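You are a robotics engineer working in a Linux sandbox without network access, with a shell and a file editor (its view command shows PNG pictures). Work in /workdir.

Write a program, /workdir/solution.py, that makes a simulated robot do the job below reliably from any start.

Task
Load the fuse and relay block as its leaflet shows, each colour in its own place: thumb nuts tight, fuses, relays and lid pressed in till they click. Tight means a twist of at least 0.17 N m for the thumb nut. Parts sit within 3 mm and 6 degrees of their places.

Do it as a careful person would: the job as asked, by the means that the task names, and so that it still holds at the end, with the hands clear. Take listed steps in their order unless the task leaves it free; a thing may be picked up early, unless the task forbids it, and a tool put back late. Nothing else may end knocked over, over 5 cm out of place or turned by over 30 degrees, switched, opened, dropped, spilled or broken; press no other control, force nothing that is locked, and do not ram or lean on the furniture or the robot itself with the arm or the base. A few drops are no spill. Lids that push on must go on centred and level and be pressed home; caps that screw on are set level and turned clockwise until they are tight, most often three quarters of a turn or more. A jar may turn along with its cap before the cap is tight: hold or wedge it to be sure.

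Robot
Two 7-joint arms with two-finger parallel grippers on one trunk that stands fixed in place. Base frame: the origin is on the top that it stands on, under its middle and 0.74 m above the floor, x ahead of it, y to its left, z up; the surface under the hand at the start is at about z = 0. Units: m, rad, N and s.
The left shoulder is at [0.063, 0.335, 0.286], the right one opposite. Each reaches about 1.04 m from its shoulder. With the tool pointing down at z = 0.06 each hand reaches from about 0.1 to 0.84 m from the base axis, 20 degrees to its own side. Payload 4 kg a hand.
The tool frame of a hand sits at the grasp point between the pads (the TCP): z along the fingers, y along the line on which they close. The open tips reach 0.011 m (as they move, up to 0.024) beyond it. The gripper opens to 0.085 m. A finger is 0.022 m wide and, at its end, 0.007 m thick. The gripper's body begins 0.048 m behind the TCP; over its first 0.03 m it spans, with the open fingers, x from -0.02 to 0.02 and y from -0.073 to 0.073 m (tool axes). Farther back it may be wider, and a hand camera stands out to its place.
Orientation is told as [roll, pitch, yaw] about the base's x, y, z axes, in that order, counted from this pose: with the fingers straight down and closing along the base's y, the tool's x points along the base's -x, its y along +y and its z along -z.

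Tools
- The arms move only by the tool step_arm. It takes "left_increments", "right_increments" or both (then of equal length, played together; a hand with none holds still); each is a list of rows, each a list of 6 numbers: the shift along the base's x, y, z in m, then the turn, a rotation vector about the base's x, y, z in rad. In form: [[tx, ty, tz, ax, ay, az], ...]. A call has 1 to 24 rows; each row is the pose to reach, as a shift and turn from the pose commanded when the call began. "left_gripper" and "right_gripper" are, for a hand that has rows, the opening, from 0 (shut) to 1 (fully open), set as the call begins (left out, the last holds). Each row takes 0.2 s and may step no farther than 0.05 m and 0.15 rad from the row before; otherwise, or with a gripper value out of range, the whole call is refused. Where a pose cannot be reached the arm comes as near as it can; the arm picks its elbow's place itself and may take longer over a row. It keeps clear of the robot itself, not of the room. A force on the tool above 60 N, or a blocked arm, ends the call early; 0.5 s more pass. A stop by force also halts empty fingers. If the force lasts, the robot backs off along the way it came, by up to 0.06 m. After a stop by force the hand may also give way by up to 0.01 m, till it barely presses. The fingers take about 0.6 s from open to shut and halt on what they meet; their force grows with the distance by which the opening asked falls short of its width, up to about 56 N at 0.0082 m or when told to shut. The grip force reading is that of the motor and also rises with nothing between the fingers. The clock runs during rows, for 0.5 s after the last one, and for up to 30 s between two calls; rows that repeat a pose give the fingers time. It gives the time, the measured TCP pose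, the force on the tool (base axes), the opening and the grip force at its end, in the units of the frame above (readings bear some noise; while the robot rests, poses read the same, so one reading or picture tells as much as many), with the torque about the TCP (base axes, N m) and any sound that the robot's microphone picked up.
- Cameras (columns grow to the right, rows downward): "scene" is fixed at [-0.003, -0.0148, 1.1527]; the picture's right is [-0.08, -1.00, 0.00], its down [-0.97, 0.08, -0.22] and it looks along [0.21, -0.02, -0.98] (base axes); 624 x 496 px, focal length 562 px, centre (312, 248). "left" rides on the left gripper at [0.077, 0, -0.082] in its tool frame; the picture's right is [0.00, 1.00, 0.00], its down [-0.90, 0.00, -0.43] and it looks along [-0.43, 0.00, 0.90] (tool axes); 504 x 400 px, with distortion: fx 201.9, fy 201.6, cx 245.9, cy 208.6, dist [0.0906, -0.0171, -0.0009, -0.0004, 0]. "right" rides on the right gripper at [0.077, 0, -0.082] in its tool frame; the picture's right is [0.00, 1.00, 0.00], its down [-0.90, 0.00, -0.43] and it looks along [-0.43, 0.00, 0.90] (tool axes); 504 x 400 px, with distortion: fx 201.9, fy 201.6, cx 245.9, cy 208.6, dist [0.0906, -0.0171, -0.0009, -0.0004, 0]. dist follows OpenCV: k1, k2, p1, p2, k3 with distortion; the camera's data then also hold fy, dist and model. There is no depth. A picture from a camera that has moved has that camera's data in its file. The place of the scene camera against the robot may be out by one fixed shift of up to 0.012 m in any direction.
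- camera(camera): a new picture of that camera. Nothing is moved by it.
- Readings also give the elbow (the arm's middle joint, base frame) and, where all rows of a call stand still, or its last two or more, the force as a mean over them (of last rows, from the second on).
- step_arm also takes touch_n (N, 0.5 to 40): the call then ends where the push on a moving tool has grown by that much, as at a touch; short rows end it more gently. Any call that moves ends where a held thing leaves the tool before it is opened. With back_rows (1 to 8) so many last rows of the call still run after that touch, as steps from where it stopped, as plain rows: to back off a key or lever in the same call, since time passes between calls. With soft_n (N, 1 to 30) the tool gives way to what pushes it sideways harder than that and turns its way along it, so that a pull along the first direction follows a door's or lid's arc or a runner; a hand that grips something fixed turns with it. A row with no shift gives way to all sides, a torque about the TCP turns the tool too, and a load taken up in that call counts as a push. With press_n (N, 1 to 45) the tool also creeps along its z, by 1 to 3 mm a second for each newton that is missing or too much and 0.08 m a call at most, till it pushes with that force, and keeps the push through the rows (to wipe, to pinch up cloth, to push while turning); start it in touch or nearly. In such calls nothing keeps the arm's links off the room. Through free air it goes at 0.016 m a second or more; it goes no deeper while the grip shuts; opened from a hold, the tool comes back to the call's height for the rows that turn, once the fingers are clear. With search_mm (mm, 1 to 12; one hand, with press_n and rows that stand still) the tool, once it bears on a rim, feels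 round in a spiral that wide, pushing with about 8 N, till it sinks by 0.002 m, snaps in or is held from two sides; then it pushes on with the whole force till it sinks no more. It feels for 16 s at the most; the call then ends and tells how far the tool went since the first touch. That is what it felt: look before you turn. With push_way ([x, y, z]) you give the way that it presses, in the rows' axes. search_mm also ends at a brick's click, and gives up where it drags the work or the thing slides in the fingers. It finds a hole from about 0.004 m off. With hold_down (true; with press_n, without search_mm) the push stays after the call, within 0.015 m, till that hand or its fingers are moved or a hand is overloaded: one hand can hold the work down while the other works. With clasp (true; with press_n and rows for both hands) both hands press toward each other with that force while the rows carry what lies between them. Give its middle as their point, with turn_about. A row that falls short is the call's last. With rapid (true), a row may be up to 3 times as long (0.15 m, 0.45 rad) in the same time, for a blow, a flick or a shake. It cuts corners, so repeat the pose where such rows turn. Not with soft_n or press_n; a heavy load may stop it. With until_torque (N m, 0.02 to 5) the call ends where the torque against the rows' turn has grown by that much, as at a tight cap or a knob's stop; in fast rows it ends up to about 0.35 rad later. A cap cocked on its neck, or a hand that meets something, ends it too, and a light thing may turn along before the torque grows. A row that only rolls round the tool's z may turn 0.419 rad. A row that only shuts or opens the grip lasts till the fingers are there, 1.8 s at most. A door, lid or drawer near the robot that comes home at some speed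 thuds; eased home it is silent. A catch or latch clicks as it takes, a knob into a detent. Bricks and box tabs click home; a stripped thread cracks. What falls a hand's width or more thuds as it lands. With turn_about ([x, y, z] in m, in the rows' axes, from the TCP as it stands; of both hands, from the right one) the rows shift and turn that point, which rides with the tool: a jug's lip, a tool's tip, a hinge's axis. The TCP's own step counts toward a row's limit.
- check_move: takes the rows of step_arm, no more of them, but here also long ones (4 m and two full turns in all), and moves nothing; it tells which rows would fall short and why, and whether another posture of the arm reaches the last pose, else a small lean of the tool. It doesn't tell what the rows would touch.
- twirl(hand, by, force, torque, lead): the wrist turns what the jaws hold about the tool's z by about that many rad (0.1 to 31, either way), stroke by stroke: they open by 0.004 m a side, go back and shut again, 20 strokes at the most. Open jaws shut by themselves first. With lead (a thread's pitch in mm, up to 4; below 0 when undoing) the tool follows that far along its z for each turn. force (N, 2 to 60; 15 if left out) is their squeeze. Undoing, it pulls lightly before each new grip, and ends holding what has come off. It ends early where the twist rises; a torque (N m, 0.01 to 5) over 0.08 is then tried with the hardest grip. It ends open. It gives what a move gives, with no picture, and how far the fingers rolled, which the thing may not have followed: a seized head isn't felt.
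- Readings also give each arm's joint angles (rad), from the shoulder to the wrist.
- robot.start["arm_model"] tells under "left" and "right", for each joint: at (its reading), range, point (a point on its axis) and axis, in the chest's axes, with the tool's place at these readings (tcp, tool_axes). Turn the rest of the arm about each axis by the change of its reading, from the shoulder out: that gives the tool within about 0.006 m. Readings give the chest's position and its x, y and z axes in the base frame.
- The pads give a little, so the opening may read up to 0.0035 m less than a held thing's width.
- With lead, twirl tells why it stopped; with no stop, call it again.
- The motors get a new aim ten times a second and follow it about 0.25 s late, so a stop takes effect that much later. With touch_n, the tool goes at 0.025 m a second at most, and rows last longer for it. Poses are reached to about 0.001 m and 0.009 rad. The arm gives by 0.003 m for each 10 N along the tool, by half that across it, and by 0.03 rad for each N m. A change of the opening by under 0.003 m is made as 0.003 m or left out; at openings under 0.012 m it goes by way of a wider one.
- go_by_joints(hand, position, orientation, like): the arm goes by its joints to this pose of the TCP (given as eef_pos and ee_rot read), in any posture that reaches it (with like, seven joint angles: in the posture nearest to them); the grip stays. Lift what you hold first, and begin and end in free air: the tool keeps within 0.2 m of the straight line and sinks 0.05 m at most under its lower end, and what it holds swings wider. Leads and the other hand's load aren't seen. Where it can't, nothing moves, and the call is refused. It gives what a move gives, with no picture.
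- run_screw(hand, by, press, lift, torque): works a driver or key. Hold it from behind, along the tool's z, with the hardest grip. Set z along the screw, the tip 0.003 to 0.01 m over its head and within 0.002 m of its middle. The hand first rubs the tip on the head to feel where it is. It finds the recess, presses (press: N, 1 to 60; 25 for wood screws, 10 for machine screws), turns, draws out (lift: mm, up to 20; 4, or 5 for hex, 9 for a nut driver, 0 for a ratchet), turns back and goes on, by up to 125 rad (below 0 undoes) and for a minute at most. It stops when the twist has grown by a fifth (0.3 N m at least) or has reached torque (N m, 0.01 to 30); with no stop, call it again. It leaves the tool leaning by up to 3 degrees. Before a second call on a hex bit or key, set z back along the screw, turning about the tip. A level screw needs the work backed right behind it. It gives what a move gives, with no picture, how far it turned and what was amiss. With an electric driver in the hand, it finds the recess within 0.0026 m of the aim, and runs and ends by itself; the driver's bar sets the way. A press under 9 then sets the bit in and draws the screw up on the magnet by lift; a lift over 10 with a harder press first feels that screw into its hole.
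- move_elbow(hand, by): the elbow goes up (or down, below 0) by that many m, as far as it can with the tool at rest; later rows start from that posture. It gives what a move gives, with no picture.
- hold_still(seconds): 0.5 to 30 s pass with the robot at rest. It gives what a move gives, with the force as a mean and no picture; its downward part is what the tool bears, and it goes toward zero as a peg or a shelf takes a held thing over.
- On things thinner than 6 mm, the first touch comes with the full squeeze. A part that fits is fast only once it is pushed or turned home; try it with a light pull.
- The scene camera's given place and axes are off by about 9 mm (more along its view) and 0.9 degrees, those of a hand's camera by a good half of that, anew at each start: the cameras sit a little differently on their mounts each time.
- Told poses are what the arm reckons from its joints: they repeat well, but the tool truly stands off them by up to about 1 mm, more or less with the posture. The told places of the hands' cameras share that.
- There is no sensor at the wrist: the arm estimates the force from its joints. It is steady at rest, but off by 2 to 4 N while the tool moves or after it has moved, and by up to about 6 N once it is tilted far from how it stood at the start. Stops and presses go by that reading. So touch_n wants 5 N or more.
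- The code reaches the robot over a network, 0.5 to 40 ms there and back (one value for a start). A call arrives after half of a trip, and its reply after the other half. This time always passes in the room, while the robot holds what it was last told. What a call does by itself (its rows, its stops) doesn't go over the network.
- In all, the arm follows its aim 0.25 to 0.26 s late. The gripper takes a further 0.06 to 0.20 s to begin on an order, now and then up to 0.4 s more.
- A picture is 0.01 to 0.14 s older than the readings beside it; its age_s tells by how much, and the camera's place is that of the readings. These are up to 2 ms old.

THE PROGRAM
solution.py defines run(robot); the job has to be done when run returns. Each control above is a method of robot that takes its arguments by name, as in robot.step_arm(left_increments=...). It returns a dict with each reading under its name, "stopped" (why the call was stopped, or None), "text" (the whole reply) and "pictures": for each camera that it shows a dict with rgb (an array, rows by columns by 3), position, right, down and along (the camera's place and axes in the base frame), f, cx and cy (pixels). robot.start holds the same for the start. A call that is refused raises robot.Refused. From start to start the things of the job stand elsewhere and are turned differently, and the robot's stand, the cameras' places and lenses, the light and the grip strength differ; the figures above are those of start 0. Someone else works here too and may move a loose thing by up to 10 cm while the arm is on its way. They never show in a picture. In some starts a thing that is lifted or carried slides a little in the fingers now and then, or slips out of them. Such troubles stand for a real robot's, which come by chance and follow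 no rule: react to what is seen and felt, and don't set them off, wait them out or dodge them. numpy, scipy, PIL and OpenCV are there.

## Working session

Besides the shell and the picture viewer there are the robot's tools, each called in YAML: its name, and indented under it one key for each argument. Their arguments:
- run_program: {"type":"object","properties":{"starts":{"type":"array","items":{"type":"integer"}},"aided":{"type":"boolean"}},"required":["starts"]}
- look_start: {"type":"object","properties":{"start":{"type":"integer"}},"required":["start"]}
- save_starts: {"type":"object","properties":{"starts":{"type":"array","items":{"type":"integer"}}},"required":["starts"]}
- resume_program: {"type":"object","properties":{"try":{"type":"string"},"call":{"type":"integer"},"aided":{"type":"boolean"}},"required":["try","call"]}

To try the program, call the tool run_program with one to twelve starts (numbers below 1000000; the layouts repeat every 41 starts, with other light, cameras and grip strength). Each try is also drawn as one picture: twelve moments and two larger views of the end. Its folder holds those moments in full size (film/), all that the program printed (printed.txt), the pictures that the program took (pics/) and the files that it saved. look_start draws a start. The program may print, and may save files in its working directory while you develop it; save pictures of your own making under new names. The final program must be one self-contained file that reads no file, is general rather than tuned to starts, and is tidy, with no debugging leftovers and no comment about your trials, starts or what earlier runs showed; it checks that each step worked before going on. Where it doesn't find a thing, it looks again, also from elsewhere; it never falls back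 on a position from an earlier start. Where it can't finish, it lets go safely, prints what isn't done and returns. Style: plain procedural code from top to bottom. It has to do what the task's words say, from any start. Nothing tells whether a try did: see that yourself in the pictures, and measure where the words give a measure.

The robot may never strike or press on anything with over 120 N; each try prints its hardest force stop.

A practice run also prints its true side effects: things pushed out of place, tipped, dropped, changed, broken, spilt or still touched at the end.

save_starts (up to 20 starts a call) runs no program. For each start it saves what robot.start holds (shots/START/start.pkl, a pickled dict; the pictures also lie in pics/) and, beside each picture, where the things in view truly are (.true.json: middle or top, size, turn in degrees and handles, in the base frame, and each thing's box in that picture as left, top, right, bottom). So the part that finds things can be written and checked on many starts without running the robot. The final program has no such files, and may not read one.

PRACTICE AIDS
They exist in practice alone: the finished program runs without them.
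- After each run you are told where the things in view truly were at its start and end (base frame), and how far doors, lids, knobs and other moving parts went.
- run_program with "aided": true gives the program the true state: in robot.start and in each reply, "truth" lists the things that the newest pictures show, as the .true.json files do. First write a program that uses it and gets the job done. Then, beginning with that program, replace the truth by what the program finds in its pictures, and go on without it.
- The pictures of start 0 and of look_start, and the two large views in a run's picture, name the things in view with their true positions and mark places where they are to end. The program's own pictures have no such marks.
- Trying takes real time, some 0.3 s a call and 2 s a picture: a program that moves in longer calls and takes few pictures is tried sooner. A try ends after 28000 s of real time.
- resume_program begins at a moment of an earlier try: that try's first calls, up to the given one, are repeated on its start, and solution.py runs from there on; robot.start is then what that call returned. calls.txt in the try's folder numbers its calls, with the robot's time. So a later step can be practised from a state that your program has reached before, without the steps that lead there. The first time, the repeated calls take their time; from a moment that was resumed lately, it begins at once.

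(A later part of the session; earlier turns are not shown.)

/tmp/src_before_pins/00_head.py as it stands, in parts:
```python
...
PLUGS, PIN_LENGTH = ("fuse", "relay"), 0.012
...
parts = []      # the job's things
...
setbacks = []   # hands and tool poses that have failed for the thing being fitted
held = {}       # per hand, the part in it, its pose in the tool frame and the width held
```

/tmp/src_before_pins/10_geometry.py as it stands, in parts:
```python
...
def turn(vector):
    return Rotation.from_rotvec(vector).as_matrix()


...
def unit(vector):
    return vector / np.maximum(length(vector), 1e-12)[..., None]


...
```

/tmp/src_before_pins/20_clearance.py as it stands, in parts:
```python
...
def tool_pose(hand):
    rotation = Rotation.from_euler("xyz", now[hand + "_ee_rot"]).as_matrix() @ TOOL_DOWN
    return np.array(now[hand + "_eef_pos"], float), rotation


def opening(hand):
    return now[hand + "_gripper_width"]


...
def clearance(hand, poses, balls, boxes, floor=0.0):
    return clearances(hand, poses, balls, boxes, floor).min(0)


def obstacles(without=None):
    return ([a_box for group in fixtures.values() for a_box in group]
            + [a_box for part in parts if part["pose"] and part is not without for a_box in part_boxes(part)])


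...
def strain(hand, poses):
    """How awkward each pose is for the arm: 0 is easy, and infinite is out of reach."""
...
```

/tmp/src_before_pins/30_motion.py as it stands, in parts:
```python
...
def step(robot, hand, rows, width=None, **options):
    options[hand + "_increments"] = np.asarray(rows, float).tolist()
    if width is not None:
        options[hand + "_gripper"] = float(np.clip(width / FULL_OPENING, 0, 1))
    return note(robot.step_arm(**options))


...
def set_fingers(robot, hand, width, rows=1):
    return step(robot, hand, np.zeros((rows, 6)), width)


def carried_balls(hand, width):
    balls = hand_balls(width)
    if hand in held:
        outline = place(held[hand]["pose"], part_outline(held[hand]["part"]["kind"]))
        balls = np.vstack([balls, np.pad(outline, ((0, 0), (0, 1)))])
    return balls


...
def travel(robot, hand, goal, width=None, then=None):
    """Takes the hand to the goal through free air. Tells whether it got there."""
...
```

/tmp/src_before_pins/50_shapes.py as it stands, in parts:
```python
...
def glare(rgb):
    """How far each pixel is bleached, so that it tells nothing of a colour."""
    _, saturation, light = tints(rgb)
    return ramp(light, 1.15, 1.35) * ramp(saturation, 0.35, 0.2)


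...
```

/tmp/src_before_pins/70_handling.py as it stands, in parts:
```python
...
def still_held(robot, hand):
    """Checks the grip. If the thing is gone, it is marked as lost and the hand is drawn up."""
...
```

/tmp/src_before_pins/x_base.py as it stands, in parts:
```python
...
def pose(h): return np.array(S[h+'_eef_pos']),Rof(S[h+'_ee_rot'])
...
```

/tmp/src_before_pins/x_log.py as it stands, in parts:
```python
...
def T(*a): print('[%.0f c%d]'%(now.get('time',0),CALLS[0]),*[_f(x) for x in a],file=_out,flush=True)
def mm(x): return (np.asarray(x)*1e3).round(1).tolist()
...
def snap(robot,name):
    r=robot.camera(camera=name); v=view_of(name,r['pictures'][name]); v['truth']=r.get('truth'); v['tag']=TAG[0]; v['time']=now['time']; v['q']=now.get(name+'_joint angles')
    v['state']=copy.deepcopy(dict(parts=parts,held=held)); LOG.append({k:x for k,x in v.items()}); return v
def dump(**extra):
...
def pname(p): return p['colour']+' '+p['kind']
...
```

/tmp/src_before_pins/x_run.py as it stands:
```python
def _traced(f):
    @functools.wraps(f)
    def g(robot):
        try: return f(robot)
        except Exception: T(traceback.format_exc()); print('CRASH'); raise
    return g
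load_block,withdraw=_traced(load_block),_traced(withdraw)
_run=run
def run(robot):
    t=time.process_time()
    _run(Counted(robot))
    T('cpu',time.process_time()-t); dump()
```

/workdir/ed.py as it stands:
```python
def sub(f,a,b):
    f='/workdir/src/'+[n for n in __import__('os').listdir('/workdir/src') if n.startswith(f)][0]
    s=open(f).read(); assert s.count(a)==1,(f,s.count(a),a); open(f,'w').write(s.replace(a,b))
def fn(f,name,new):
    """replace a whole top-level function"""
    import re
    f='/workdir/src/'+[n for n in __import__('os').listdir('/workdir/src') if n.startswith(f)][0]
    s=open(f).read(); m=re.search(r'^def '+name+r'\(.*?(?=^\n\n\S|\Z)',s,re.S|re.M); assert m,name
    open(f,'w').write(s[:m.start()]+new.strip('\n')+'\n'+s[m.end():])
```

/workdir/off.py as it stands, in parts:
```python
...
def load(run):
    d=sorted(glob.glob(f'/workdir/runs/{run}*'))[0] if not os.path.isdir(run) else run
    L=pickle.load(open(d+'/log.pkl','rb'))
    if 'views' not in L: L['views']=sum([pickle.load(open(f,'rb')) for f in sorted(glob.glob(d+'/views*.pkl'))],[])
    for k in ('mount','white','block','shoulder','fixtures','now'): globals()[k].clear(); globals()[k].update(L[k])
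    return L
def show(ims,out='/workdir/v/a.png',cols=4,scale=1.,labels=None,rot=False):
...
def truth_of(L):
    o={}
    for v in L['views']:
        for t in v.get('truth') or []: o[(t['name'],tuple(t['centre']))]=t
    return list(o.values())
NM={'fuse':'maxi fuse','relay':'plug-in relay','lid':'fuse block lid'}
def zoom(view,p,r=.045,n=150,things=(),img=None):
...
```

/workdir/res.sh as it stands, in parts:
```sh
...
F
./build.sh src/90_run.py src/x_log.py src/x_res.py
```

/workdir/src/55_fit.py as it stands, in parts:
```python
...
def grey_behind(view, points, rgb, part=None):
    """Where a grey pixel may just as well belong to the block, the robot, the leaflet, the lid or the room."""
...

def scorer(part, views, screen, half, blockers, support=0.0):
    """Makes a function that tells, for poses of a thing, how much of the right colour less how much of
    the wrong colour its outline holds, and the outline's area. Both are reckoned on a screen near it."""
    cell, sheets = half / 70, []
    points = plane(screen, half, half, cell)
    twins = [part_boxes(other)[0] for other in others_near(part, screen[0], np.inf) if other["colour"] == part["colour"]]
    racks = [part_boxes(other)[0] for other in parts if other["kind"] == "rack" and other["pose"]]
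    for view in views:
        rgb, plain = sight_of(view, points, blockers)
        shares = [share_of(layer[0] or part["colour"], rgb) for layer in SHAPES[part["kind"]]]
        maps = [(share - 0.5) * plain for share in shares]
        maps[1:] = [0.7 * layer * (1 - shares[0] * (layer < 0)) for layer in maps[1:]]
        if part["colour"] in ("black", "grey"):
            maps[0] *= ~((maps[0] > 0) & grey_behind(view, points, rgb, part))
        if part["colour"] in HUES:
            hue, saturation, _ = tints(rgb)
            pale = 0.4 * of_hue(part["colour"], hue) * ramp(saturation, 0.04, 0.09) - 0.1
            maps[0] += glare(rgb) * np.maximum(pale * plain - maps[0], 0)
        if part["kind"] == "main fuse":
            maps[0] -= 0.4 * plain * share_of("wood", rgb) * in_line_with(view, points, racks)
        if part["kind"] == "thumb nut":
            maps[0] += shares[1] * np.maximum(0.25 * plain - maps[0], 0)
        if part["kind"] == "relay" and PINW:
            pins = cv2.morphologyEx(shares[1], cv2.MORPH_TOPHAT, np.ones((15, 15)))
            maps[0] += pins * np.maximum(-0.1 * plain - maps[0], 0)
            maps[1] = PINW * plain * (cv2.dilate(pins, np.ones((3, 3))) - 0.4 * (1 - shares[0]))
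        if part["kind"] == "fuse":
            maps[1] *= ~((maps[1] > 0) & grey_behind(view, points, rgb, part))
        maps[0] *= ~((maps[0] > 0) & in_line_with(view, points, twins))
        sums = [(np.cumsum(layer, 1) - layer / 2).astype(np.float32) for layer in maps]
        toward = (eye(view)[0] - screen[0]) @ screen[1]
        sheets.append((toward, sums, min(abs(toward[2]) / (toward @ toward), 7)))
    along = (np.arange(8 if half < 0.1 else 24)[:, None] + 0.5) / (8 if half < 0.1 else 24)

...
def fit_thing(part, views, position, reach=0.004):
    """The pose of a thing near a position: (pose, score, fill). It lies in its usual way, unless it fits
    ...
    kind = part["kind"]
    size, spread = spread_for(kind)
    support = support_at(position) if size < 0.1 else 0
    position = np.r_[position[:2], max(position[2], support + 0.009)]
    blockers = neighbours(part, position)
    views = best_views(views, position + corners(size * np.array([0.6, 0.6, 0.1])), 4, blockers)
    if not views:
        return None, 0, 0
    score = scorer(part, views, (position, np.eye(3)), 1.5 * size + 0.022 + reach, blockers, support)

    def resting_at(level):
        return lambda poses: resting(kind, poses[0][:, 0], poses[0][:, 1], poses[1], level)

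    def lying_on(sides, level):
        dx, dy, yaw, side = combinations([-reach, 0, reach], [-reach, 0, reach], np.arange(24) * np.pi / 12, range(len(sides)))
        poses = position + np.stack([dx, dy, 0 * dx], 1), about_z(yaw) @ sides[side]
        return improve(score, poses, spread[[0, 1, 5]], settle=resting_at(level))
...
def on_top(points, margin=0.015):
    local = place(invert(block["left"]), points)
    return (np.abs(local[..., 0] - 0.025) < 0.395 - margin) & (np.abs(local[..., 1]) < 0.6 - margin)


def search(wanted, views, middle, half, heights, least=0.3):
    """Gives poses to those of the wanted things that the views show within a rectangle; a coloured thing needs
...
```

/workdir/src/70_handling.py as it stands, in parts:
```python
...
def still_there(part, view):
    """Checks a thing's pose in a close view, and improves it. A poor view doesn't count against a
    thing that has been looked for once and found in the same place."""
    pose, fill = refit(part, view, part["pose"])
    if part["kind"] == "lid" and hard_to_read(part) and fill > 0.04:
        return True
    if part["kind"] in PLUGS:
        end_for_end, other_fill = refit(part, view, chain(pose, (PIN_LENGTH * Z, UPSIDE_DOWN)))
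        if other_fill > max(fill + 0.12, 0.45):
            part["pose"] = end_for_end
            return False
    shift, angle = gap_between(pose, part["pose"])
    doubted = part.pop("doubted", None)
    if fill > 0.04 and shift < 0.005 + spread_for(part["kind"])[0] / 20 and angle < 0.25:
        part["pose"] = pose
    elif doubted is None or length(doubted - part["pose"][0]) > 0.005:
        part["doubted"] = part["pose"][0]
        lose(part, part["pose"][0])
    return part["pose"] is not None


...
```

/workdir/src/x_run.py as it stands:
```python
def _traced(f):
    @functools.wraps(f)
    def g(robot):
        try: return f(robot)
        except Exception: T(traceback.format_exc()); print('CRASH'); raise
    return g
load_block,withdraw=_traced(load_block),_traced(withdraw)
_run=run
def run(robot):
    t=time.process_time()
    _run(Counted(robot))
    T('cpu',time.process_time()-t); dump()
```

```bash
cd /workdir && python3 - <<'E'
from ed import *
sub('55','''        if part["kind"] == "relay" and PINW:''','''        if by_pins:''')
sub('55','''maps[1] = PINW * plain''','''maps[1] = 2 * plain''')
sub('55','''def scorer(part, views, screen, half, blockers, support=0.0):
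    """Makes a function that tells, for poses of a thing, how much of the right colour less how much of
    the wrong colour its outline holds, and the outline's area. Both are reckoned on a screen near it."""''','''def scorer(part, views, screen, half, blockers, support=0.0, by_pins=False):
    """Makes a function that tells, for poses of a thing, how much of the right colour less how much of
    the wrong colour its outline holds, and the outline's area. Both are reckoned on a screen near it.
    A relay is nearly a cube: where it may lie on any side, its pins have to count for more."""''')
sub('55','''1.5 * size + 0.022 + reach, blockers, support)''','''1.5 * size + 0.022 + reach, blockers, support,
                   by_pins=kind == "relay" and part.get("dropped"))''')
sub('70','''    if part["kind"] in PLUGS:
        end_for_end''','''    if part["kind"] in PLUGS and abs(pose[1][2, 2]) < 0.8:
        end_for_end''')
E
cat > t61.py <<'E'
from off import *
L=load('039_start75'); V=L['views']
ims=[];lab=[]
for k,v in enumerate(V):
  if 548<v['time']<730:
    ims.append(zoom(v,np.array([.372,.262,.058]),.06,200)); lab.append('%d %s %d'%(k,v['tag'][:5],v['time']))
show(ims,cols=7,labels=lab)
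E
python3 t61.py; awk '/== red thumb/{n++} n==2' runs/039_start75/trace.txt | cut -c1-170 | head -36
```

```text
[504 c184] == red thumb nut [52.4, 26.0]
[504 c184]   take right stage [152.2, 326.3, 12.5] up[0.0, 0.0, 1.0] v4.0 w25 gap8 tilt30
[510 c187]     refit [0.1, -1.4, 0.0] 0.0deg fill 0.50 true-bel [224.6, -88.9, 54.5] tilt 0 yaw 152.0
[527 c198]     refit [-1.1, -1.0, 0.0] 0.0deg fill 0.71 true-bel [-77.0, -82.3, 54.5] tilt 0 yaw 152.0
[527 c198]     set down True [455.0, 319.3, 12.5] [-1.1, -1.0, 0.0]
[527 c198]   take left direct [454.0, 318.3, 12.5] up[0.0, 0.0, 1.0] v2.3 w25 gap8 tilt0
[539 c204]     refit [2.3, -0.2, 0.0] 0.0deg fill 0.71 true-bel [-79.3, -82.1, 54.5] tilt 0 yaw 152.0
[548 c211]       step p [494.3, 278.5, 90.1] F [0.4, -3.4, -2.1] w 0.0 | stopped in row 4 (left hand): the held thing left the tool
[548 c211]    !travel failed left [0.377, 0.185, 0.137] stopped in row 4 (left hand): the held thing left the tool; the commanded pose is now the measured one [0.3, 0.59,
[548 c211]   !lost red thumb nut [494.3, 278.5, 90.1] True
[584 c233]   closer [369.4, 263.9, 60.5] up[-0.2, 0.28, -0.94] true-bel [7.6, -27.9, 6.5] tilt 0 yaw 152.0
[584 c233]   looked for red thumb nut [369.4, 263.9, 60.5] up[-0.2, 0.28, -0.94] None true-bel [7.6, -27.9, 6.5] tilt 0 yaw 152.0
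[584 c233]   take left stage [369.4, 263.9, 60.5] up[-0.2, 0.28, -0.94] v0.3 w25 gap8 tilt72
[593 c236]     refit [-13.7, 2.6, 0.0] 4.0deg fill 0.55 true-bel [21.3, -30.5, 6.5] tilt 0 yaw 152.0
[593 c236]   !lost red thumb nut [369.4, 263.9, 60.5] False
[593 c236]   !take failed
[626 c257]   closer [475.8, 306.6, 12.2] up[0.0, 1.0, 0.0] true-bel [-98.8, -70.6, 54.8] tilt 0 yaw 152.0
[626 c257]   looked for red thumb nut [475.8, 306.6, 12.2] up[0.0, 1.0, 0.0] None true-bel [-98.8, -70.6, 54.8] tilt 0 yaw 152.0
[626 c257]   take left stage [475.8, 306.6, 12.2] up[0.0, 1.0, 0.0] v4.1 w25 gap8 tilt0
[634 c260]     refit [-0.5, -0.2, 0.0] 1.0deg fill 0.79 true-bel [-98.3, -70.4, 54.8] tilt 0 yaw 152.0
[651 c270]   !lost red thumb nut [454.9, 279.3, 12.2] False
[651 c270]     set down True [454.9, 279.3, 12.2] None
[685 c291]   closer [373.4, 268.4, 57.1] up[0.22, 0.97, 0.02] true-bel [3.6, -32.4, 9.9] tilt 0 yaw 152.0
[685 c291]   looked for red thumb nut [373.4, 268.4, 57.1] up[0.22, 0.97, 0.02] None true-bel [3.6, -32.4, 9.9] tilt 0 yaw 152.0
[685 c291]   take left stage [373.4, 268.4, 57.1] up[0.22, 0.97, 0.02] v1.4 w25 gap8 tilt33
[690 c294]     refit [-3.2, -1.8, 0.0] 0.1deg fill 0.60 true-bel [6.8, -30.6, 9.9] tilt 0 yaw 152.0
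[693 c296]       step p [390.6, 277.8, 86.7] F [0.9, -0.5, -0.4] w 40.6 | stopped in row 8 (left hand): TOUCH
[694 c297]   !lost red thumb nut [370.2, 266.6, 57.1] False
[694 c297]   !take failed
[722 c317]   closer [454.6, 279.9, 12.2] up[0.0, 1.0, 0.0] true-bel [-77.6, -43.9, 54.8] tilt 0 yaw 152.0
[722 c317]   looked for red thumb nut [454.6, 279.9, 12.2] up[0.0, 1.0, 0.0] None true-bel [-77.6, -43.9, 54.8] tilt 0 yaw 152.0
[722 c317]   take left stage [454.6, 279.9, 12.2] up[0.0, 1.0, 0.0] v3.9 w25 gap8 tilt45
[727 c320]     refit [-0.3, 0.3, 0.0] 0.1deg fill 0.88 true-bel [-77.3, -44.2, 54.8] tilt 0 yaw 152.0
[741 c329]       step p [461.7, 292.5, 69.5] F [-0.5, -0.1, -1.1] w 0.0 | stopped in row 1 (left hand): the held thing left the tool
[743 c332]     refit [-0.1, -13.9, 0.0] 0.0deg fill -0.79 true-bel [-77.9, -29.5, 54.5] tilt 0 yaw 152.0
[743 c332]   !lost red thumb nut [454.9, 279.3, 12.5] False
```

View /workdir/v/a.png

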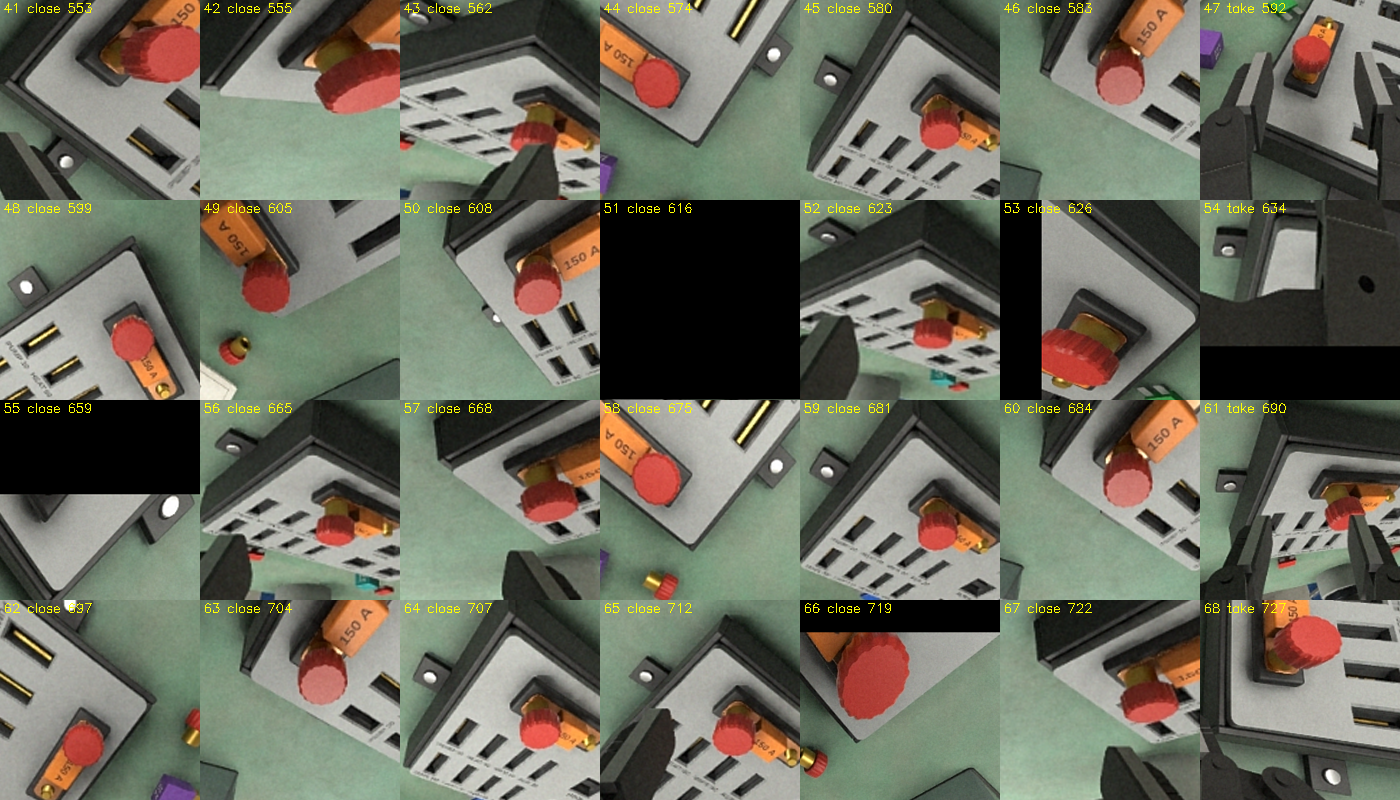

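```bash
cd /workdir && cat > t62.py <<'E'
from off import *
L=load('039_start75'); V=L['views']
for ks,near in (((41,42,43),(.494,.278,.015)),((55,56,57),(.455,.279,.015)),((48,49,50),(.369,.264,.06))):
  vs=[V[k] for k in ks]; parts[:]=vs[0]['state']['parts']
  p=[q for q in parts if q['kind']=='thumb nut' and not q['done']][0]
  search([p],vs,np.array(near),(.17,.17),(0.009, 0.02, 0.03, 0.054)); print(ks,p['pose'] and ((p['pose'][0]*1e3).round(),p['pose'][1][2].round(2)))
for ks in ((44,45,46),(58,59,60)):
  vs=[V[k] for k in ks]; parts[:]=vs[0]['state']['parts']
  p=[q for q in parts if q['kind']=='thumb nut' and not q['done']][0]
  r=fit_thing(p,vs,p['pose'][0]); print(ks,(r[0][0]*1e3).round(),r[1]*1e6,r[2])
E
python3 t62.py; python3 - <<'E'
from ed import *
sub('55','''        maps = [(share - 0.5) * plain for share in shares]
''','''        shares[1:] = [share * (1 - glare(rgb) * grey_behind(view, points, rgb, part)) for share in shares[1:]]
        maps = [(share - 0.5) * plain for share in shares]
''')
E
python3 t62.py; grep -n "def set_block_boxes" -A16 src/45_block.py
```

```text
(41, 42, 43) (array([369., 264.,  61.]), array([-0.35,  0.07, -0.93]))
(55, 56, 57) (array([374., 268.,  57.]), array([-0.81,  0.58,  0.06]))
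(48, 49, 50) (array([476., 304.,  12.]), array([0., 0., 1.]))
(44, 45, 46) [357. 255.  56.] 89.48137386232547 0.13259528794669623
(58, 59, 60) [357. 254.  56.] 131.88307529159889 0.1848022792382335
(41, 42, 43) (array([476., 307.,  12.]), array([0., 1., 0.]))
(55, 56, 57) (array([455., 280.,  12.]), array([0., 1., 0.]))
(48, 49, 50) (array([476., 304.,  12.]), array([0., 0., 1.]))
(44, 45, 46) [376. 233.  58.] 18.239401183190207 0.021092669374513203
(58, 59, 60) [370. 247.  57.] -174.20549902623765 -0.19368488212173354
126:def set_block_boxes(pose):
127-    fixtures["block"] = [box(pose, (0, 0, 0), (0.081, 0.121, 0.037)), box(pose, (0, 0, 0), (*DECK_HALF, DECK_Z)),
128-                         box(pose, (0, 0, 0), (0.012, 0.141, 0.007)),
129-                         box(pose, (*np.mean(STUDS, 0), 0), (0.0125, 0.038, PLINTH_Z)),
130-                         box(pose, (0, 0, 0), (0.004, 0.135, 0.01))]
131-
132-
133-def calibrate(robot, hand, guess):
134-    """Looks at the block from ways as different as can be reached, and fits the camera to it."""
135-    circle = np.radians(np.arange(0, 360, 30))
136-    bearings, spins = combinations(circle, circle)
137-    poses = looking_at(guess[0] + DECK_Z * Z, 0.21, bearings, np.radians(60), spins)
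138-    usable = (strain(hand, poses) < 1.2) & (clearance(hand, poses, hand_balls(FULL_OPENING), obstacles()) > 0.03)
139-    chosen = []
140-    while usable.any() and len(chosen) < 14:
141-        apart = sum(-1 / (0.1 + length(turn_of(poses[1] @ poses[1][k].T))) ** 2
142-                    - 0.1 / (0.1 + length(poses[1][:, 2] - poses[1][k, 2])) ** 2 for k in chosen)
```

```bash
cd /workdir && cat > src/x_drop.py <<'E'
_carry=carry; DROPPED=set(); DR=[None]
def carry(robot,hand,goal,height):
    part=held[hand]['part']
    if DR[0] is None: DR[0]=np.random.default_rng(int(abs(np.sum(robot.start['pictures']['scene']['rgb']))))
    D=DR[0]
    if id(part) in DROPPED or part['kind']=='lid': return _carry(robot,hand,goal,height)
    DROPPED.add(id(part)); start=tool_pose(hand); keep=list(setbacks)
    for _ in range(60):
        p=start[0]+(goal[0]-start[0])*D.uniform(.05,.95)+D.normal(0,.02,3); p[2]=D.uniform(.08,.17)
        Rm=turn(D.normal(0,.4,3)*[1,1,0])@start[1]; way=unit((goal[0]-start[0])*[1,1,0])*D.uniform(.005,.03)
        both=(np.array([p,p+3*way]),np.array([Rm,Rm]))
        if strain(hand,both).max()<1 and clearance(hand,both,carried_balls(hand,.055),obstacles()).min()>.02 and on_top(p,.12):
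            if travel(robot,hand,(p,Rm)):
                step(robot,hand,np.outer([1,2,3],[*way,0,0,0]),opening(hand)+.02); set_fingers(robot,hand,0)
                T('  !TESTDROP',pname(part),mm(p))
            break
    setbacks[:]=keep
    return still_held(robot,hand) and _carry(robot,hand,goal,height)
_fit_one=fit_one
def fit_one(*a): _fit_one(*a); return True
E
python3 - <<'E'
s=open('src/x_log.py').read()
s=s.replace("LOG.append({k:x for k,x in v.items()}); return v","LOG.append(dict(v,rgb=cv2.imencode('.jpg',v['rgb'][...,::-1],[cv2.IMWRITE_JPEG_QUALITY,98,cv2.IMWRITE_JPEG_SAMPLING_FACTOR,cv2.IMWRITE_JPEG_SAMPLING_FACTOR_444])[1])); return v")
open('src/x_log.py','w').write(s)
s=open('off.py').read()
s=s.replace("    for k in ('mount','white','block','shoulder','fixtures','now')","    for v in L['views']:\n        if v['rgb'].ndim<3: v['rgb']=np.ascontiguousarray(cv2.imdecode(v['rgb'],1)[...,::-1])\n    for k in ('mount','white','block','shoulder','fixtures','now')")
open('off.py','w').write(s)
import cv2; print(cv2.__version__, cv2.IMWRITE_JPEG_SAMPLING_FACTOR_444)
E
./build.sh src/90_run.py src/x_log.py src/x_drop.py src/x_run.py && echo ok
```

```text
4.12.0 1118481
ok
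```

run_program:
  starts: [82,83,85,88,91,97]
  aided: true

```text
start 82: the program ran to its end; ended at 3138 s after 1680 calls; force stops 0; side effects: none; picture: runs/040_start82/film.png
truly, at the start (base frame, m): main fuse middle [0.191, 0.16, 0.007], turned -92.0 degrees; maxi fuse middle [0.336, -0.247, 0.005], turned -104.0 degrees; maxi fuse middle [0.381, -0.243, 0.005], turned -26.0 degrees; maxi fuse middle [0.287, -0.231, 0.012], turned -17.0 degrees; maxi fuse middle [0.142, -0.028, 0.005], turned 160.0 degrees; maxi fuse middle [0.301, -0.565, 0.005], turned -152.0 degrees; maxi fuse middle [0.053, -0.45, 0.005], turned -35.0 degrees; maxi fuse middle [0.417, -0.147, 0.005], turned 164.0 degrees; maxi fuse middle [0.432, -0.214, 0.005], turned 139.0 degrees; plug-in relay middle [0.162, -0.214, 0.011], turned -172.0 degrees; plug-in relay middle [0.215, -0.24, 0.011], turned 1.0 degrees; plug-in relay middle [0.429, -0.084, 0.011], turned -87.0 degrees; plug-in relay middle [0.144, -0.127, 0.011], turned 146.0 degrees; plug-in relay middle [0.212, -0.601, 0.011], turned -110.0 degrees; plug-in relay middle [0.096, -0.218, 0.011], turned -91.0 degrees; thumb nut middle [0.105, 0.031, 0.013], turned 160.0 degrees
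truly, at the end (base frame, m): main fuse middle [0.327, -0.039, 0.059], turned -89.0 degrees; maxi fuse middle [0.224, 0.011, 0.042], turned -90.0 degrees; maxi fuse middle [0.224, -0.017, 0.041], turned -90.0 degrees; maxi fuse middle [0.224, -0.045, 0.042], turned 90.0 degrees; maxi fuse middle [0.27, -0.017, 0.042], turned 90.0 degrees; maxi fuse middle [0.27, 0.011, 0.042], turned -90.0 degrees; maxi fuse middle [0.224, -0.073, 0.042], turned 90.0 degrees; maxi fuse middle [0.27, -0.045, 0.042], turned -90.0 degrees; maxi fuse middle [0.27, -0.073, 0.042], turned -90.0 degrees; plug-in relay middle [0.226, -0.13, 0.046], turned 90.0 degrees; plug-in relay middle [0.324, -0.13, 0.046], turned 90.0 degrees; plug-in relay middle [0.324, -0.179, 0.046], turned -90.0 degrees; plug-in relay middle [0.275, -0.18, 0.046], turned 90.0 degrees; plug-in relay middle [0.226, -0.18, 0.046], turned -90.0 degrees; plug-in relay middle [0.275, -0.13, 0.046], turned -90.0 degrees; thumb nut middle [0.327, -0.064, 0.066], turned -117.0 degrees
The block is loaded and its lid is on.

start 83: the program ran to its end; ended at 4057 s after 2289 calls; force stops 0; side effects: none; picture: runs/040_start83/film.png
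truly, at the start (base frame, m): main fuse middle [0.149, 0.383, 0.007], turned 170.0 degrees; maxi fuse middle [0.373, -0.432, 0.005], turned 92.0 degrees; maxi fuse middle [0.461, -0.119, 0.005], turned 20.0 degrees; maxi fuse middle [0.16, -0.089, 0.005], turned 176.0 degrees; maxi fuse middle [0.56, -0.358, 0.005], turned 158.0 degrees; maxi fuse middle [0.474, -0.181, 0.005], turned 103.0 degrees; maxi fuse middle [0.189, -0.294, 0.005], turned 155.0 degrees; maxi fuse middle [0.223, 0.015, 0.005], turned 59.0 degrees; maxi fuse middle [0.179, -0.151, 0.005], turned -10.0 degrees; plug-in relay middle [0.434, -0.523, 0.011], turned 153.0 degrees; plug-in relay middle [0.481, -0.038, 0.011], turned 102.0 degrees; plug-in relay middle [0.362, -0.187, 0.011], turned 45.0 degrees; plug-in relay middle [0.101, -0.233, 0.011], turned -145.0 degrees; plug-in relay middle [0.235, -0.487, 0.011], turned 7.0 degrees; plug-in relay middle [0.583, -0.291, 0.011], turned 72.0 degrees; thumb nut middle [0.218, 0.091, 0.013], turned -155.0 degrees
truly, at the end (base frame, m): main fuse middle [0.377, 0.012, 0.059], turned -90.0 degrees; maxi fuse middle [0.32, 0.005, 0.042], turned -90.0 degrees; maxi fuse middle [0.32, 0.061, 0.041], turned -90.0 degrees; maxi fuse middle [0.274, 0.005, 0.041], turned -90.0 degrees; maxi fuse middle [0.32, 0.033, 0.042], turned 90.0 degrees; maxi fuse middle [0.274, 0.033, 0.042], turned -90.0 degrees; maxi fuse middle [0.274, -0.023, 0.042], turned -90.0 degrees; maxi fuse middle [0.274, 0.061, 0.041], turned 90.0 degrees; maxi fuse middle [0.32, -0.023, 0.042], turned 90.0 degrees; plug-in relay middle [0.325, -0.13, 0.046], turned 90.0 degrees; plug-in relay middle [0.276, -0.129, 0.046], turned 90.0 degrees; plug-in relay middle [0.374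, -0.13, 0.046], turned -90.0 degrees; plug-in relay middle [0.276, -0.08, 0.046], turned -90.0 degrees; plug-in relay middle [0.374, -0.08, 0.046], turned 90.0 degrees; plug-in relay middle [0.325, -0.08, 0.046], turned 90.0 degrees; thumb nut middle [0.377, 0.037, 0.066], turned -40.0 degrees
The block is loaded and its lid is on.

start 85: the program ran to its end; ended at 3346 s after 1773 calls; force stops 0; side effects: none; picture: runs/040_start85/film.png
truly, at the start (base frame, m): main fuse middle [0.261, 0.543, 0.007], turned -28.0 degrees; maxi fuse middle [0.468, 0.053, 0.005], turned -8.0 degrees; maxi fuse middle [0.431, 0.164, 0.005], turned 11.0 degrees; maxi fuse middle [0.306, -0.34, 0.005], turned 22.0 degrees; maxi fuse middle [0.356, -0.273, 0.005], turned -132.0 degrees; maxi fuse middle [0.21, -0.269, 0.005], turned 63.0 degrees; maxi fuse middle [0.175, 0.247, 0.005], turned 7.0 degrees; maxi fuse middle [0.6, -0.11, 0.005], turned -87.0 degrees; plug-in relay middle [0.491, -0.332, 0.011], turned -15.0 degrees; plug-in relay middle [0.62, -0.162, 0.011], turned -86.0 degrees; plug-in relay middle [0.2, 0.048, 0.011], turned 7.0 degrees; plug-in relay middle [0.497, -0.26, 0.011], turned 98.0 degrees; thumb nut middle [0.123, 0.228, 0.013], turned -34.0 degrees; thumb nut middle [0.183, 0.386, 0.013], turned 50.0 degrees; fuse block lid middle [0.443, 0.512, 0.036], turned -91.0 degrees; fuse board middle [0.298, -0.14, 0.009], turned -90.0 degrees
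truly, at the end (base frame, m): main fuse middle [0.377, 0.212, 0.059], turned 90.0 degrees; maxi fuse middle [0.32, 0.205, 0.042], turned -90.0 degrees; maxi fuse middle [0.32, 0.261, 0.042], turned -90.0 degrees; maxi fuse middle [0.274, 0.205, 0.043], turned 90.0 degrees; maxi fuse middle [0.32, 0.233, 0.042], turned 90.0 degrees; maxi fuse middle [0.274, 0.233, 0.042], turned 90.0 degrees; maxi fuse middle [0.274, 0.177, 0.042], turned -90.0 degrees; maxi fuse middle [0.274, 0.261, 0.041], turned 90.0 degrees; maxi fuse middle [0.32, 0.177, 0.041], turned 90.0 degrees; plug-in relay middle [0.325, 0.07, 0.047], turned 90.0 degrees; plug-in relay middle [0.374, 0.12, 0.046], turned -90.0 degrees; plug-in relay middle [0.325, 0.12, 0.046], turned 90.0 degrees; plug-in relay middle [0.276, 0.12, 0.047], turned -90.0 degrees; plug-in relay middle [0.276, 0.07, 0.046], turned -90.0 degrees; plug-in relay middle [0.374, 0.07, 0.046], turned 90.0 degrees; thumb nut middle [0.377, 0.236, 0.066], turned 32.0 degrees
The block is loaded and its lid is on.

start 88: the program ran to its end; ended at 8781 s after 5247 calls; force stops 2, the hardest at 66 N; side effects: none; picture: runs/040_start88/film.png
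truly, at the start (base frame, m): main fuse middle [0.38, 0.232, 0.007], turned -75.0 degrees; maxi fuse middle [0.186, -0.209, 0.005], turned 146.0 degrees; maxi fuse middle [0.482, -0.431, 0.005], turned 16.0 degrees; maxi fuse middle [0.164, -0.375, 0.005], turned -83.0 degrees; maxi fuse middle [0.189, -0.128, 0.005], turned -140.0 degrees; maxi fuse middle [0.434, -0.162, 0.005], turned 153.0 degrees; maxi fuse middle [0.126, -0.271, 0.005], turned -110.0 degrees; maxi fuse middle [0.444, 0.011, 0.005], turned -96.0 degrees; maxi fuse middle [0.391, -0.476, 0.005], turned -50.0 degrees; plug-in relay middle [0.178, -0.03, 0.011], turned 126.0 degrees; plug-in relay middle [0.576, -0.382, 0.011], turned 152.0 degrees; plug-in relay middle [0.375, -0.128, 0.011], turned -81.0 degrees; plug-in relay middle [0.577, -0.233, 0.011], turned -19.0 degrees; plug-in relay middle [0.615, -0.297, 0.011], turned 91.0 degrees; plug-in relay middle [0.456, -0.097, 0.011], turned 24.0 degrees; thumb nut middle [0.233, 0.24, 0.013], turned 178.0 degrees
truly, at the end (base frame, m): main fuse middle [0.377, 0.062, 0.059], turned 90.0 degrees; maxi fuse middle [0.274, 0.111, 0.042], turned -90.0 degrees; maxi fuse middle [0.32, 0.111, 0.042], turned -90.0 degrees; maxi fuse middle [0.32, 0.027, 0.042], turned 90.0 degrees; maxi fuse middle [0.274, 0.027, 0.041], turned 90.0 degrees; maxi fuse middle [0.274, 0.083, 0.042], turned -90.0 degrees; maxi fuse middle [0.32, 0.083, 0.042], turned 90.0 degrees; maxi fuse middle [0.32, 0.055, 0.041], turned -90.0 degrees; maxi fuse middle [0.274, 0.055, 0.041], turned -90.0 degrees; plug-in relay middle [0.325, -0.08, 0.046], turned 90.0 degrees; plug-in relay middle [0.276, -0.08, 0.046], turned 90.0 degrees; plug-in relay middle [0.325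, -0.029, 0.046], turned -90.0 degrees; plug-in relay middle [0.615, -0.168, 0.022], turned 68.0 degrees; plug-in relay middle [0.374, -0.029, 0.046], turned -90.0 degrees; plug-in relay middle [0.374, -0.079, 0.046], turned -90.0 degrees; thumb nut middle [0.377, 0.087, 0.066], turned 4.0 degrees
The block is loaded and its lid is on.

start 91: the program ran to its end; ended at 3406 s after 1848 calls; force stops 0; side effects: none; picture: runs/040_start91/film.png
truly, at the start (base frame, m): main fuse middle [0.153, 0.197, 0.007], turned -95.0 degrees; maxi fuse middle [0.325, -0.289, 0.005], turned -4.0 degrees; maxi fuse middle [0.47, 0.004, 0.005], turned 114.0 degrees; maxi fuse middle [0.098, 0.051, 0.005], turned -84.0 degrees; maxi fuse middle [0.453, 0.171, 0.005], turned -131.0 degrees; maxi fuse middle [0.221, -0.023, 0.005], turned 132.0 degrees; maxi fuse middle [0.195, -0.096, 0.005], turned 26.0 degrees; maxi fuse middle [0.166, 0.083, 0.005], turned 129.0 degrees; maxi fuse middle [0.16, -0.042, 0.005], turned -166.0 degrees; plug-in relay middle [0.101, 0.157, 0.011], turned 7.0 degrees; plug-in relay middle [0.142, -0.25, 0.011], turned 158.0 degrees; plug-in relay middle [0.403, 0.005, 0.011], turned -167.0 degrees; plug-in relay middle [0.64, -0.132, 0.011], turned -85.0 degrees; plug-in relay middle [0.236, -0.307, 0.011], turned 176.0 degrees; plug-in relay middle [0.567, -0.14, 0.011], turned -173.0 degrees; thumb nut middle [0.108, 0.526, 0.013], turned -111.0 degrees
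truly, at the end (base frame, m): main fuse middle [0.377, 0.212, 0.059], turned -90.0 degrees; maxi fuse middle [0.32, 0.205, 0.042], turned -90.0 degrees; maxi fuse middle [0.32, 0.261, 0.041], turned 90.0 degrees; maxi fuse middle [0.274, 0.205, 0.041], turned 90.0 degrees; maxi fuse middle [0.274, 0.177, 0.041], turned -90.0 degrees; maxi fuse middle [0.274, 0.233, 0.042], turned 90.0 degrees; maxi fuse middle [0.32, 0.233, 0.041], turned 90.0 degrees; maxi fuse middle [0.274, 0.261, 0.042], turned -90.0 degrees; maxi fuse middle [0.32, 0.177, 0.042], turned 90.0 degrees; plug-in relay middle [0.276, 0.12, 0.046], turned -90.0 degrees; plug-in relay middle [0.374, 0.121, 0.046], turned -90.0 degrees; plug-in relay middle [0.374, 0.07, 0.046], turned 90.0 degrees; plug-in relay middle [0.325, 0.07, 0.046], turned 90.0 degrees; plug-in relay middle [0.276, 0.07, 0.046], turned -90.0 degrees; plug-in relay middle [0.325, 0.12, 0.046], turned 90.0 degrees; thumb nut middle [0.377, 0.186, 0.066], turned -24.0 degrees
The block is loaded and its lid is on.

start 97: the program ran to its end; ended at 3426 s after 1816 calls; force stops 0; side effects: none; picture: runs/040_start97/film.png
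truly, at the start (base frame, m): main fuse middle [0.16, 0.396, 0.007], turned -27.0 degrees; maxi fuse middle [0.453, 0.049, 0.005], turned 88.0 degrees; maxi fuse middle [0.165, -0.041, 0.005], turned -118.0 degrees; maxi fuse middle [0.086, -0.152, 0.005], turned 18.0 degrees; maxi fuse middle [0.456, -0.011, 0.005], turned 7.0 degrees; maxi fuse middle [0.189, -0.273, 0.005], turned 105.0 degrees; maxi fuse middle [0.178, -0.192, 0.005], turned -51.0 degrees; maxi fuse middle [0.156, 0.248, 0.005], turned 85.0 degrees; plug-in relay middle [0.473, -0.306, 0.011], turned 118.0 degrees; plug-in relay middle [0.594, -0.137, 0.011], turned 87.0 degrees; plug-in relay middle [0.417, -0.285, 0.011], turned -95.0 degrees; plug-in relay middle [0.462, 0.176, 0.011], turned 80.0 degrees; plug-in relay middle [0.251, -0.325, 0.011], turned 170.0 degrees; plug-in relay middle [0.527, -0.142, 0.011], turned 130.0 degrees; thumb nut middle [0.455, 0.256, 0.013], turned -27.0 degrees; thumb nut middle [0.131, 0.565, 0.013], turned -97.0 degrees
truly, at the end (base frame, m): main fuse middle [0.377, 0.21, 0.059], turned 90.0 degrees; maxi fuse middle [0.32, 0.205, 0.042], turned 90.0 degrees; maxi fuse middle [0.32, 0.261, 0.041], turned -90.0 degrees; maxi fuse middle [0.274, 0.205, 0.041], turned -90.0 degrees; maxi fuse middle [0.32, 0.233, 0.041], turned -90.0 degrees; maxi fuse middle [0.274, 0.233, 0.041], turned 90.0 degrees; maxi fuse middle [0.274, 0.177, 0.042], turned -90.0 degrees; maxi fuse middle [0.274, 0.261, 0.041], turned -90.0 degrees; maxi fuse middle [0.32, 0.177, 0.042], turned -90.0 degrees; plug-in relay middle [0.325, 0.07, 0.046], turned -90.0 degrees; plug-in relay middle [0.276, 0.07, 0.046], turned -90.0 degrees; plug-in relay middle [0.374, 0.07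, 0.046], turned -90.0 degrees; plug-in relay middle [0.276, 0.12, 0.046], turned -90.0 degrees; plug-in relay middle [0.374, 0.12, 0.046], turned -90.0 degrees; plug-in relay middle [0.325, 0.12, 0.046], turned 90.0 degrees; thumb nut middle [0.377, 0.236, 0.066], turned -77.0 degrees
The block is loaded and its lid is on.
```

```bash
cd /workdir && cat > steps.py <<'E'
import sys,re
for d in sys.argv[1:]:
    T=open(d+'/trace.txt').read().split('\n'); S=[]; 
    for l in T:
        if ' == ' in l: S.append([l])
        elif S and l: S[-1].append(l)
    o=[]
    for s in S:
        t=lambda l:int(l[1:].split()[0]); x='\n'.join(s)
        dur=max(t(l) for l in s if l.startswith('['))-t(s[0])
        flags=''.join(' %s%d'%(k,x.count(p)) for k,p in (('takefail','!take failed'),('notin','!not in'),('pushfail','!push failed'),('nottight','!not tight'),('FAILED','!! FAILED'),('aside','!put aside'),('none',' None None'),('force','above 60'),('LEANT','LEANT')) if x.count(p))
        if flags or dur>(600 if 'nut' in s[0] else 300): o.append('   %s %ds takes%d%s'%(s[0].replace('== ','')[:45],dur,x.count('  take '),flags))
    print(d,T[-2][-20:]); print('\n'.join(o))
E
python3 steps.py runs/040_*
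```

```text
runs/040_start82  c1680] cpu 263.1845
   [1927 c933] yellow fuse [-51.0, 45.0] 307s takes3
   [2972 c1574] black relay [-49.0, -89.7] 121s takes3 takefail1
runs/040_start83  c2289] cpu 384.3466
   [224 c123] orange main fuse [52.4, 51.5] 155s takes4 notin1 aside1
   [742 c339] red thumb nut [52.4, 26.0] 433s takes6 takefail1
   [1464 c666] red fuse [-5.0, 45.0] 205s takes4 takefail1
   [2031 c1006] green fuse [-51.0, 73.0] 269s takes4 takefail1
   [2591 c1344] black relay [49.0, -39.7] 771s takes12 takefail9
   [3763 c2114] teal relay [-49.0, -39.7] 150s takes3 takefail1
runs/040_start85  c1773] cpu 258.0154
   [1056 c385] green fuse [-5.0, 101.0] 226s takes4 takefail1
   [1284 c520] blue fuse [-5.0, 73.0] 474s takes8 takefail5
runs/040_start88 c5247] cpu 1299.6781
   [378 c211] red thumb nut [52.4, 77.0] 396s takes5 takefail1
   [1433 c632] red fuse [-5.0, 45.0] 262s takes4 takefail1
   [1994 c950] green fuse [-51.0, 73.0] 352s takes4
   [2994 c1550] teal relay [0.0, -89.7] 1882s takes3
   [4878 c2727] teal relay [-49.0, -39.7] 3722s takes0 FAILED1
   [8600 c5147] black relay [-49.0, -89.7] 141s takes4 takefail1
runs/040_start91  c1848] cpu 285.2123
   [691 c305] red thumb nut [52.4, 26.0] 487s takes6 takefail2
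   [1298 c574] blue fuse [-5.0, 73.0] 117s takes4 takefail1
   [1691 c818] red fuse [-51.0, 101.0] 353s takes7
runs/040_start97 6 c1816] cpu 270.424
   [2034 c996] yellow fuse [-51.0, 45.0] 312s takes3
   [2625 c1329] purple relay [49.0, -89.7] 198s takes5 takefail2
   [3071 c1610] teal relay [-49.0, -39.7] 177s takes3 notin1 aside1
   [3251 c1705] black relay [-49.0, -89.7] 134s takes4 takefail1
```

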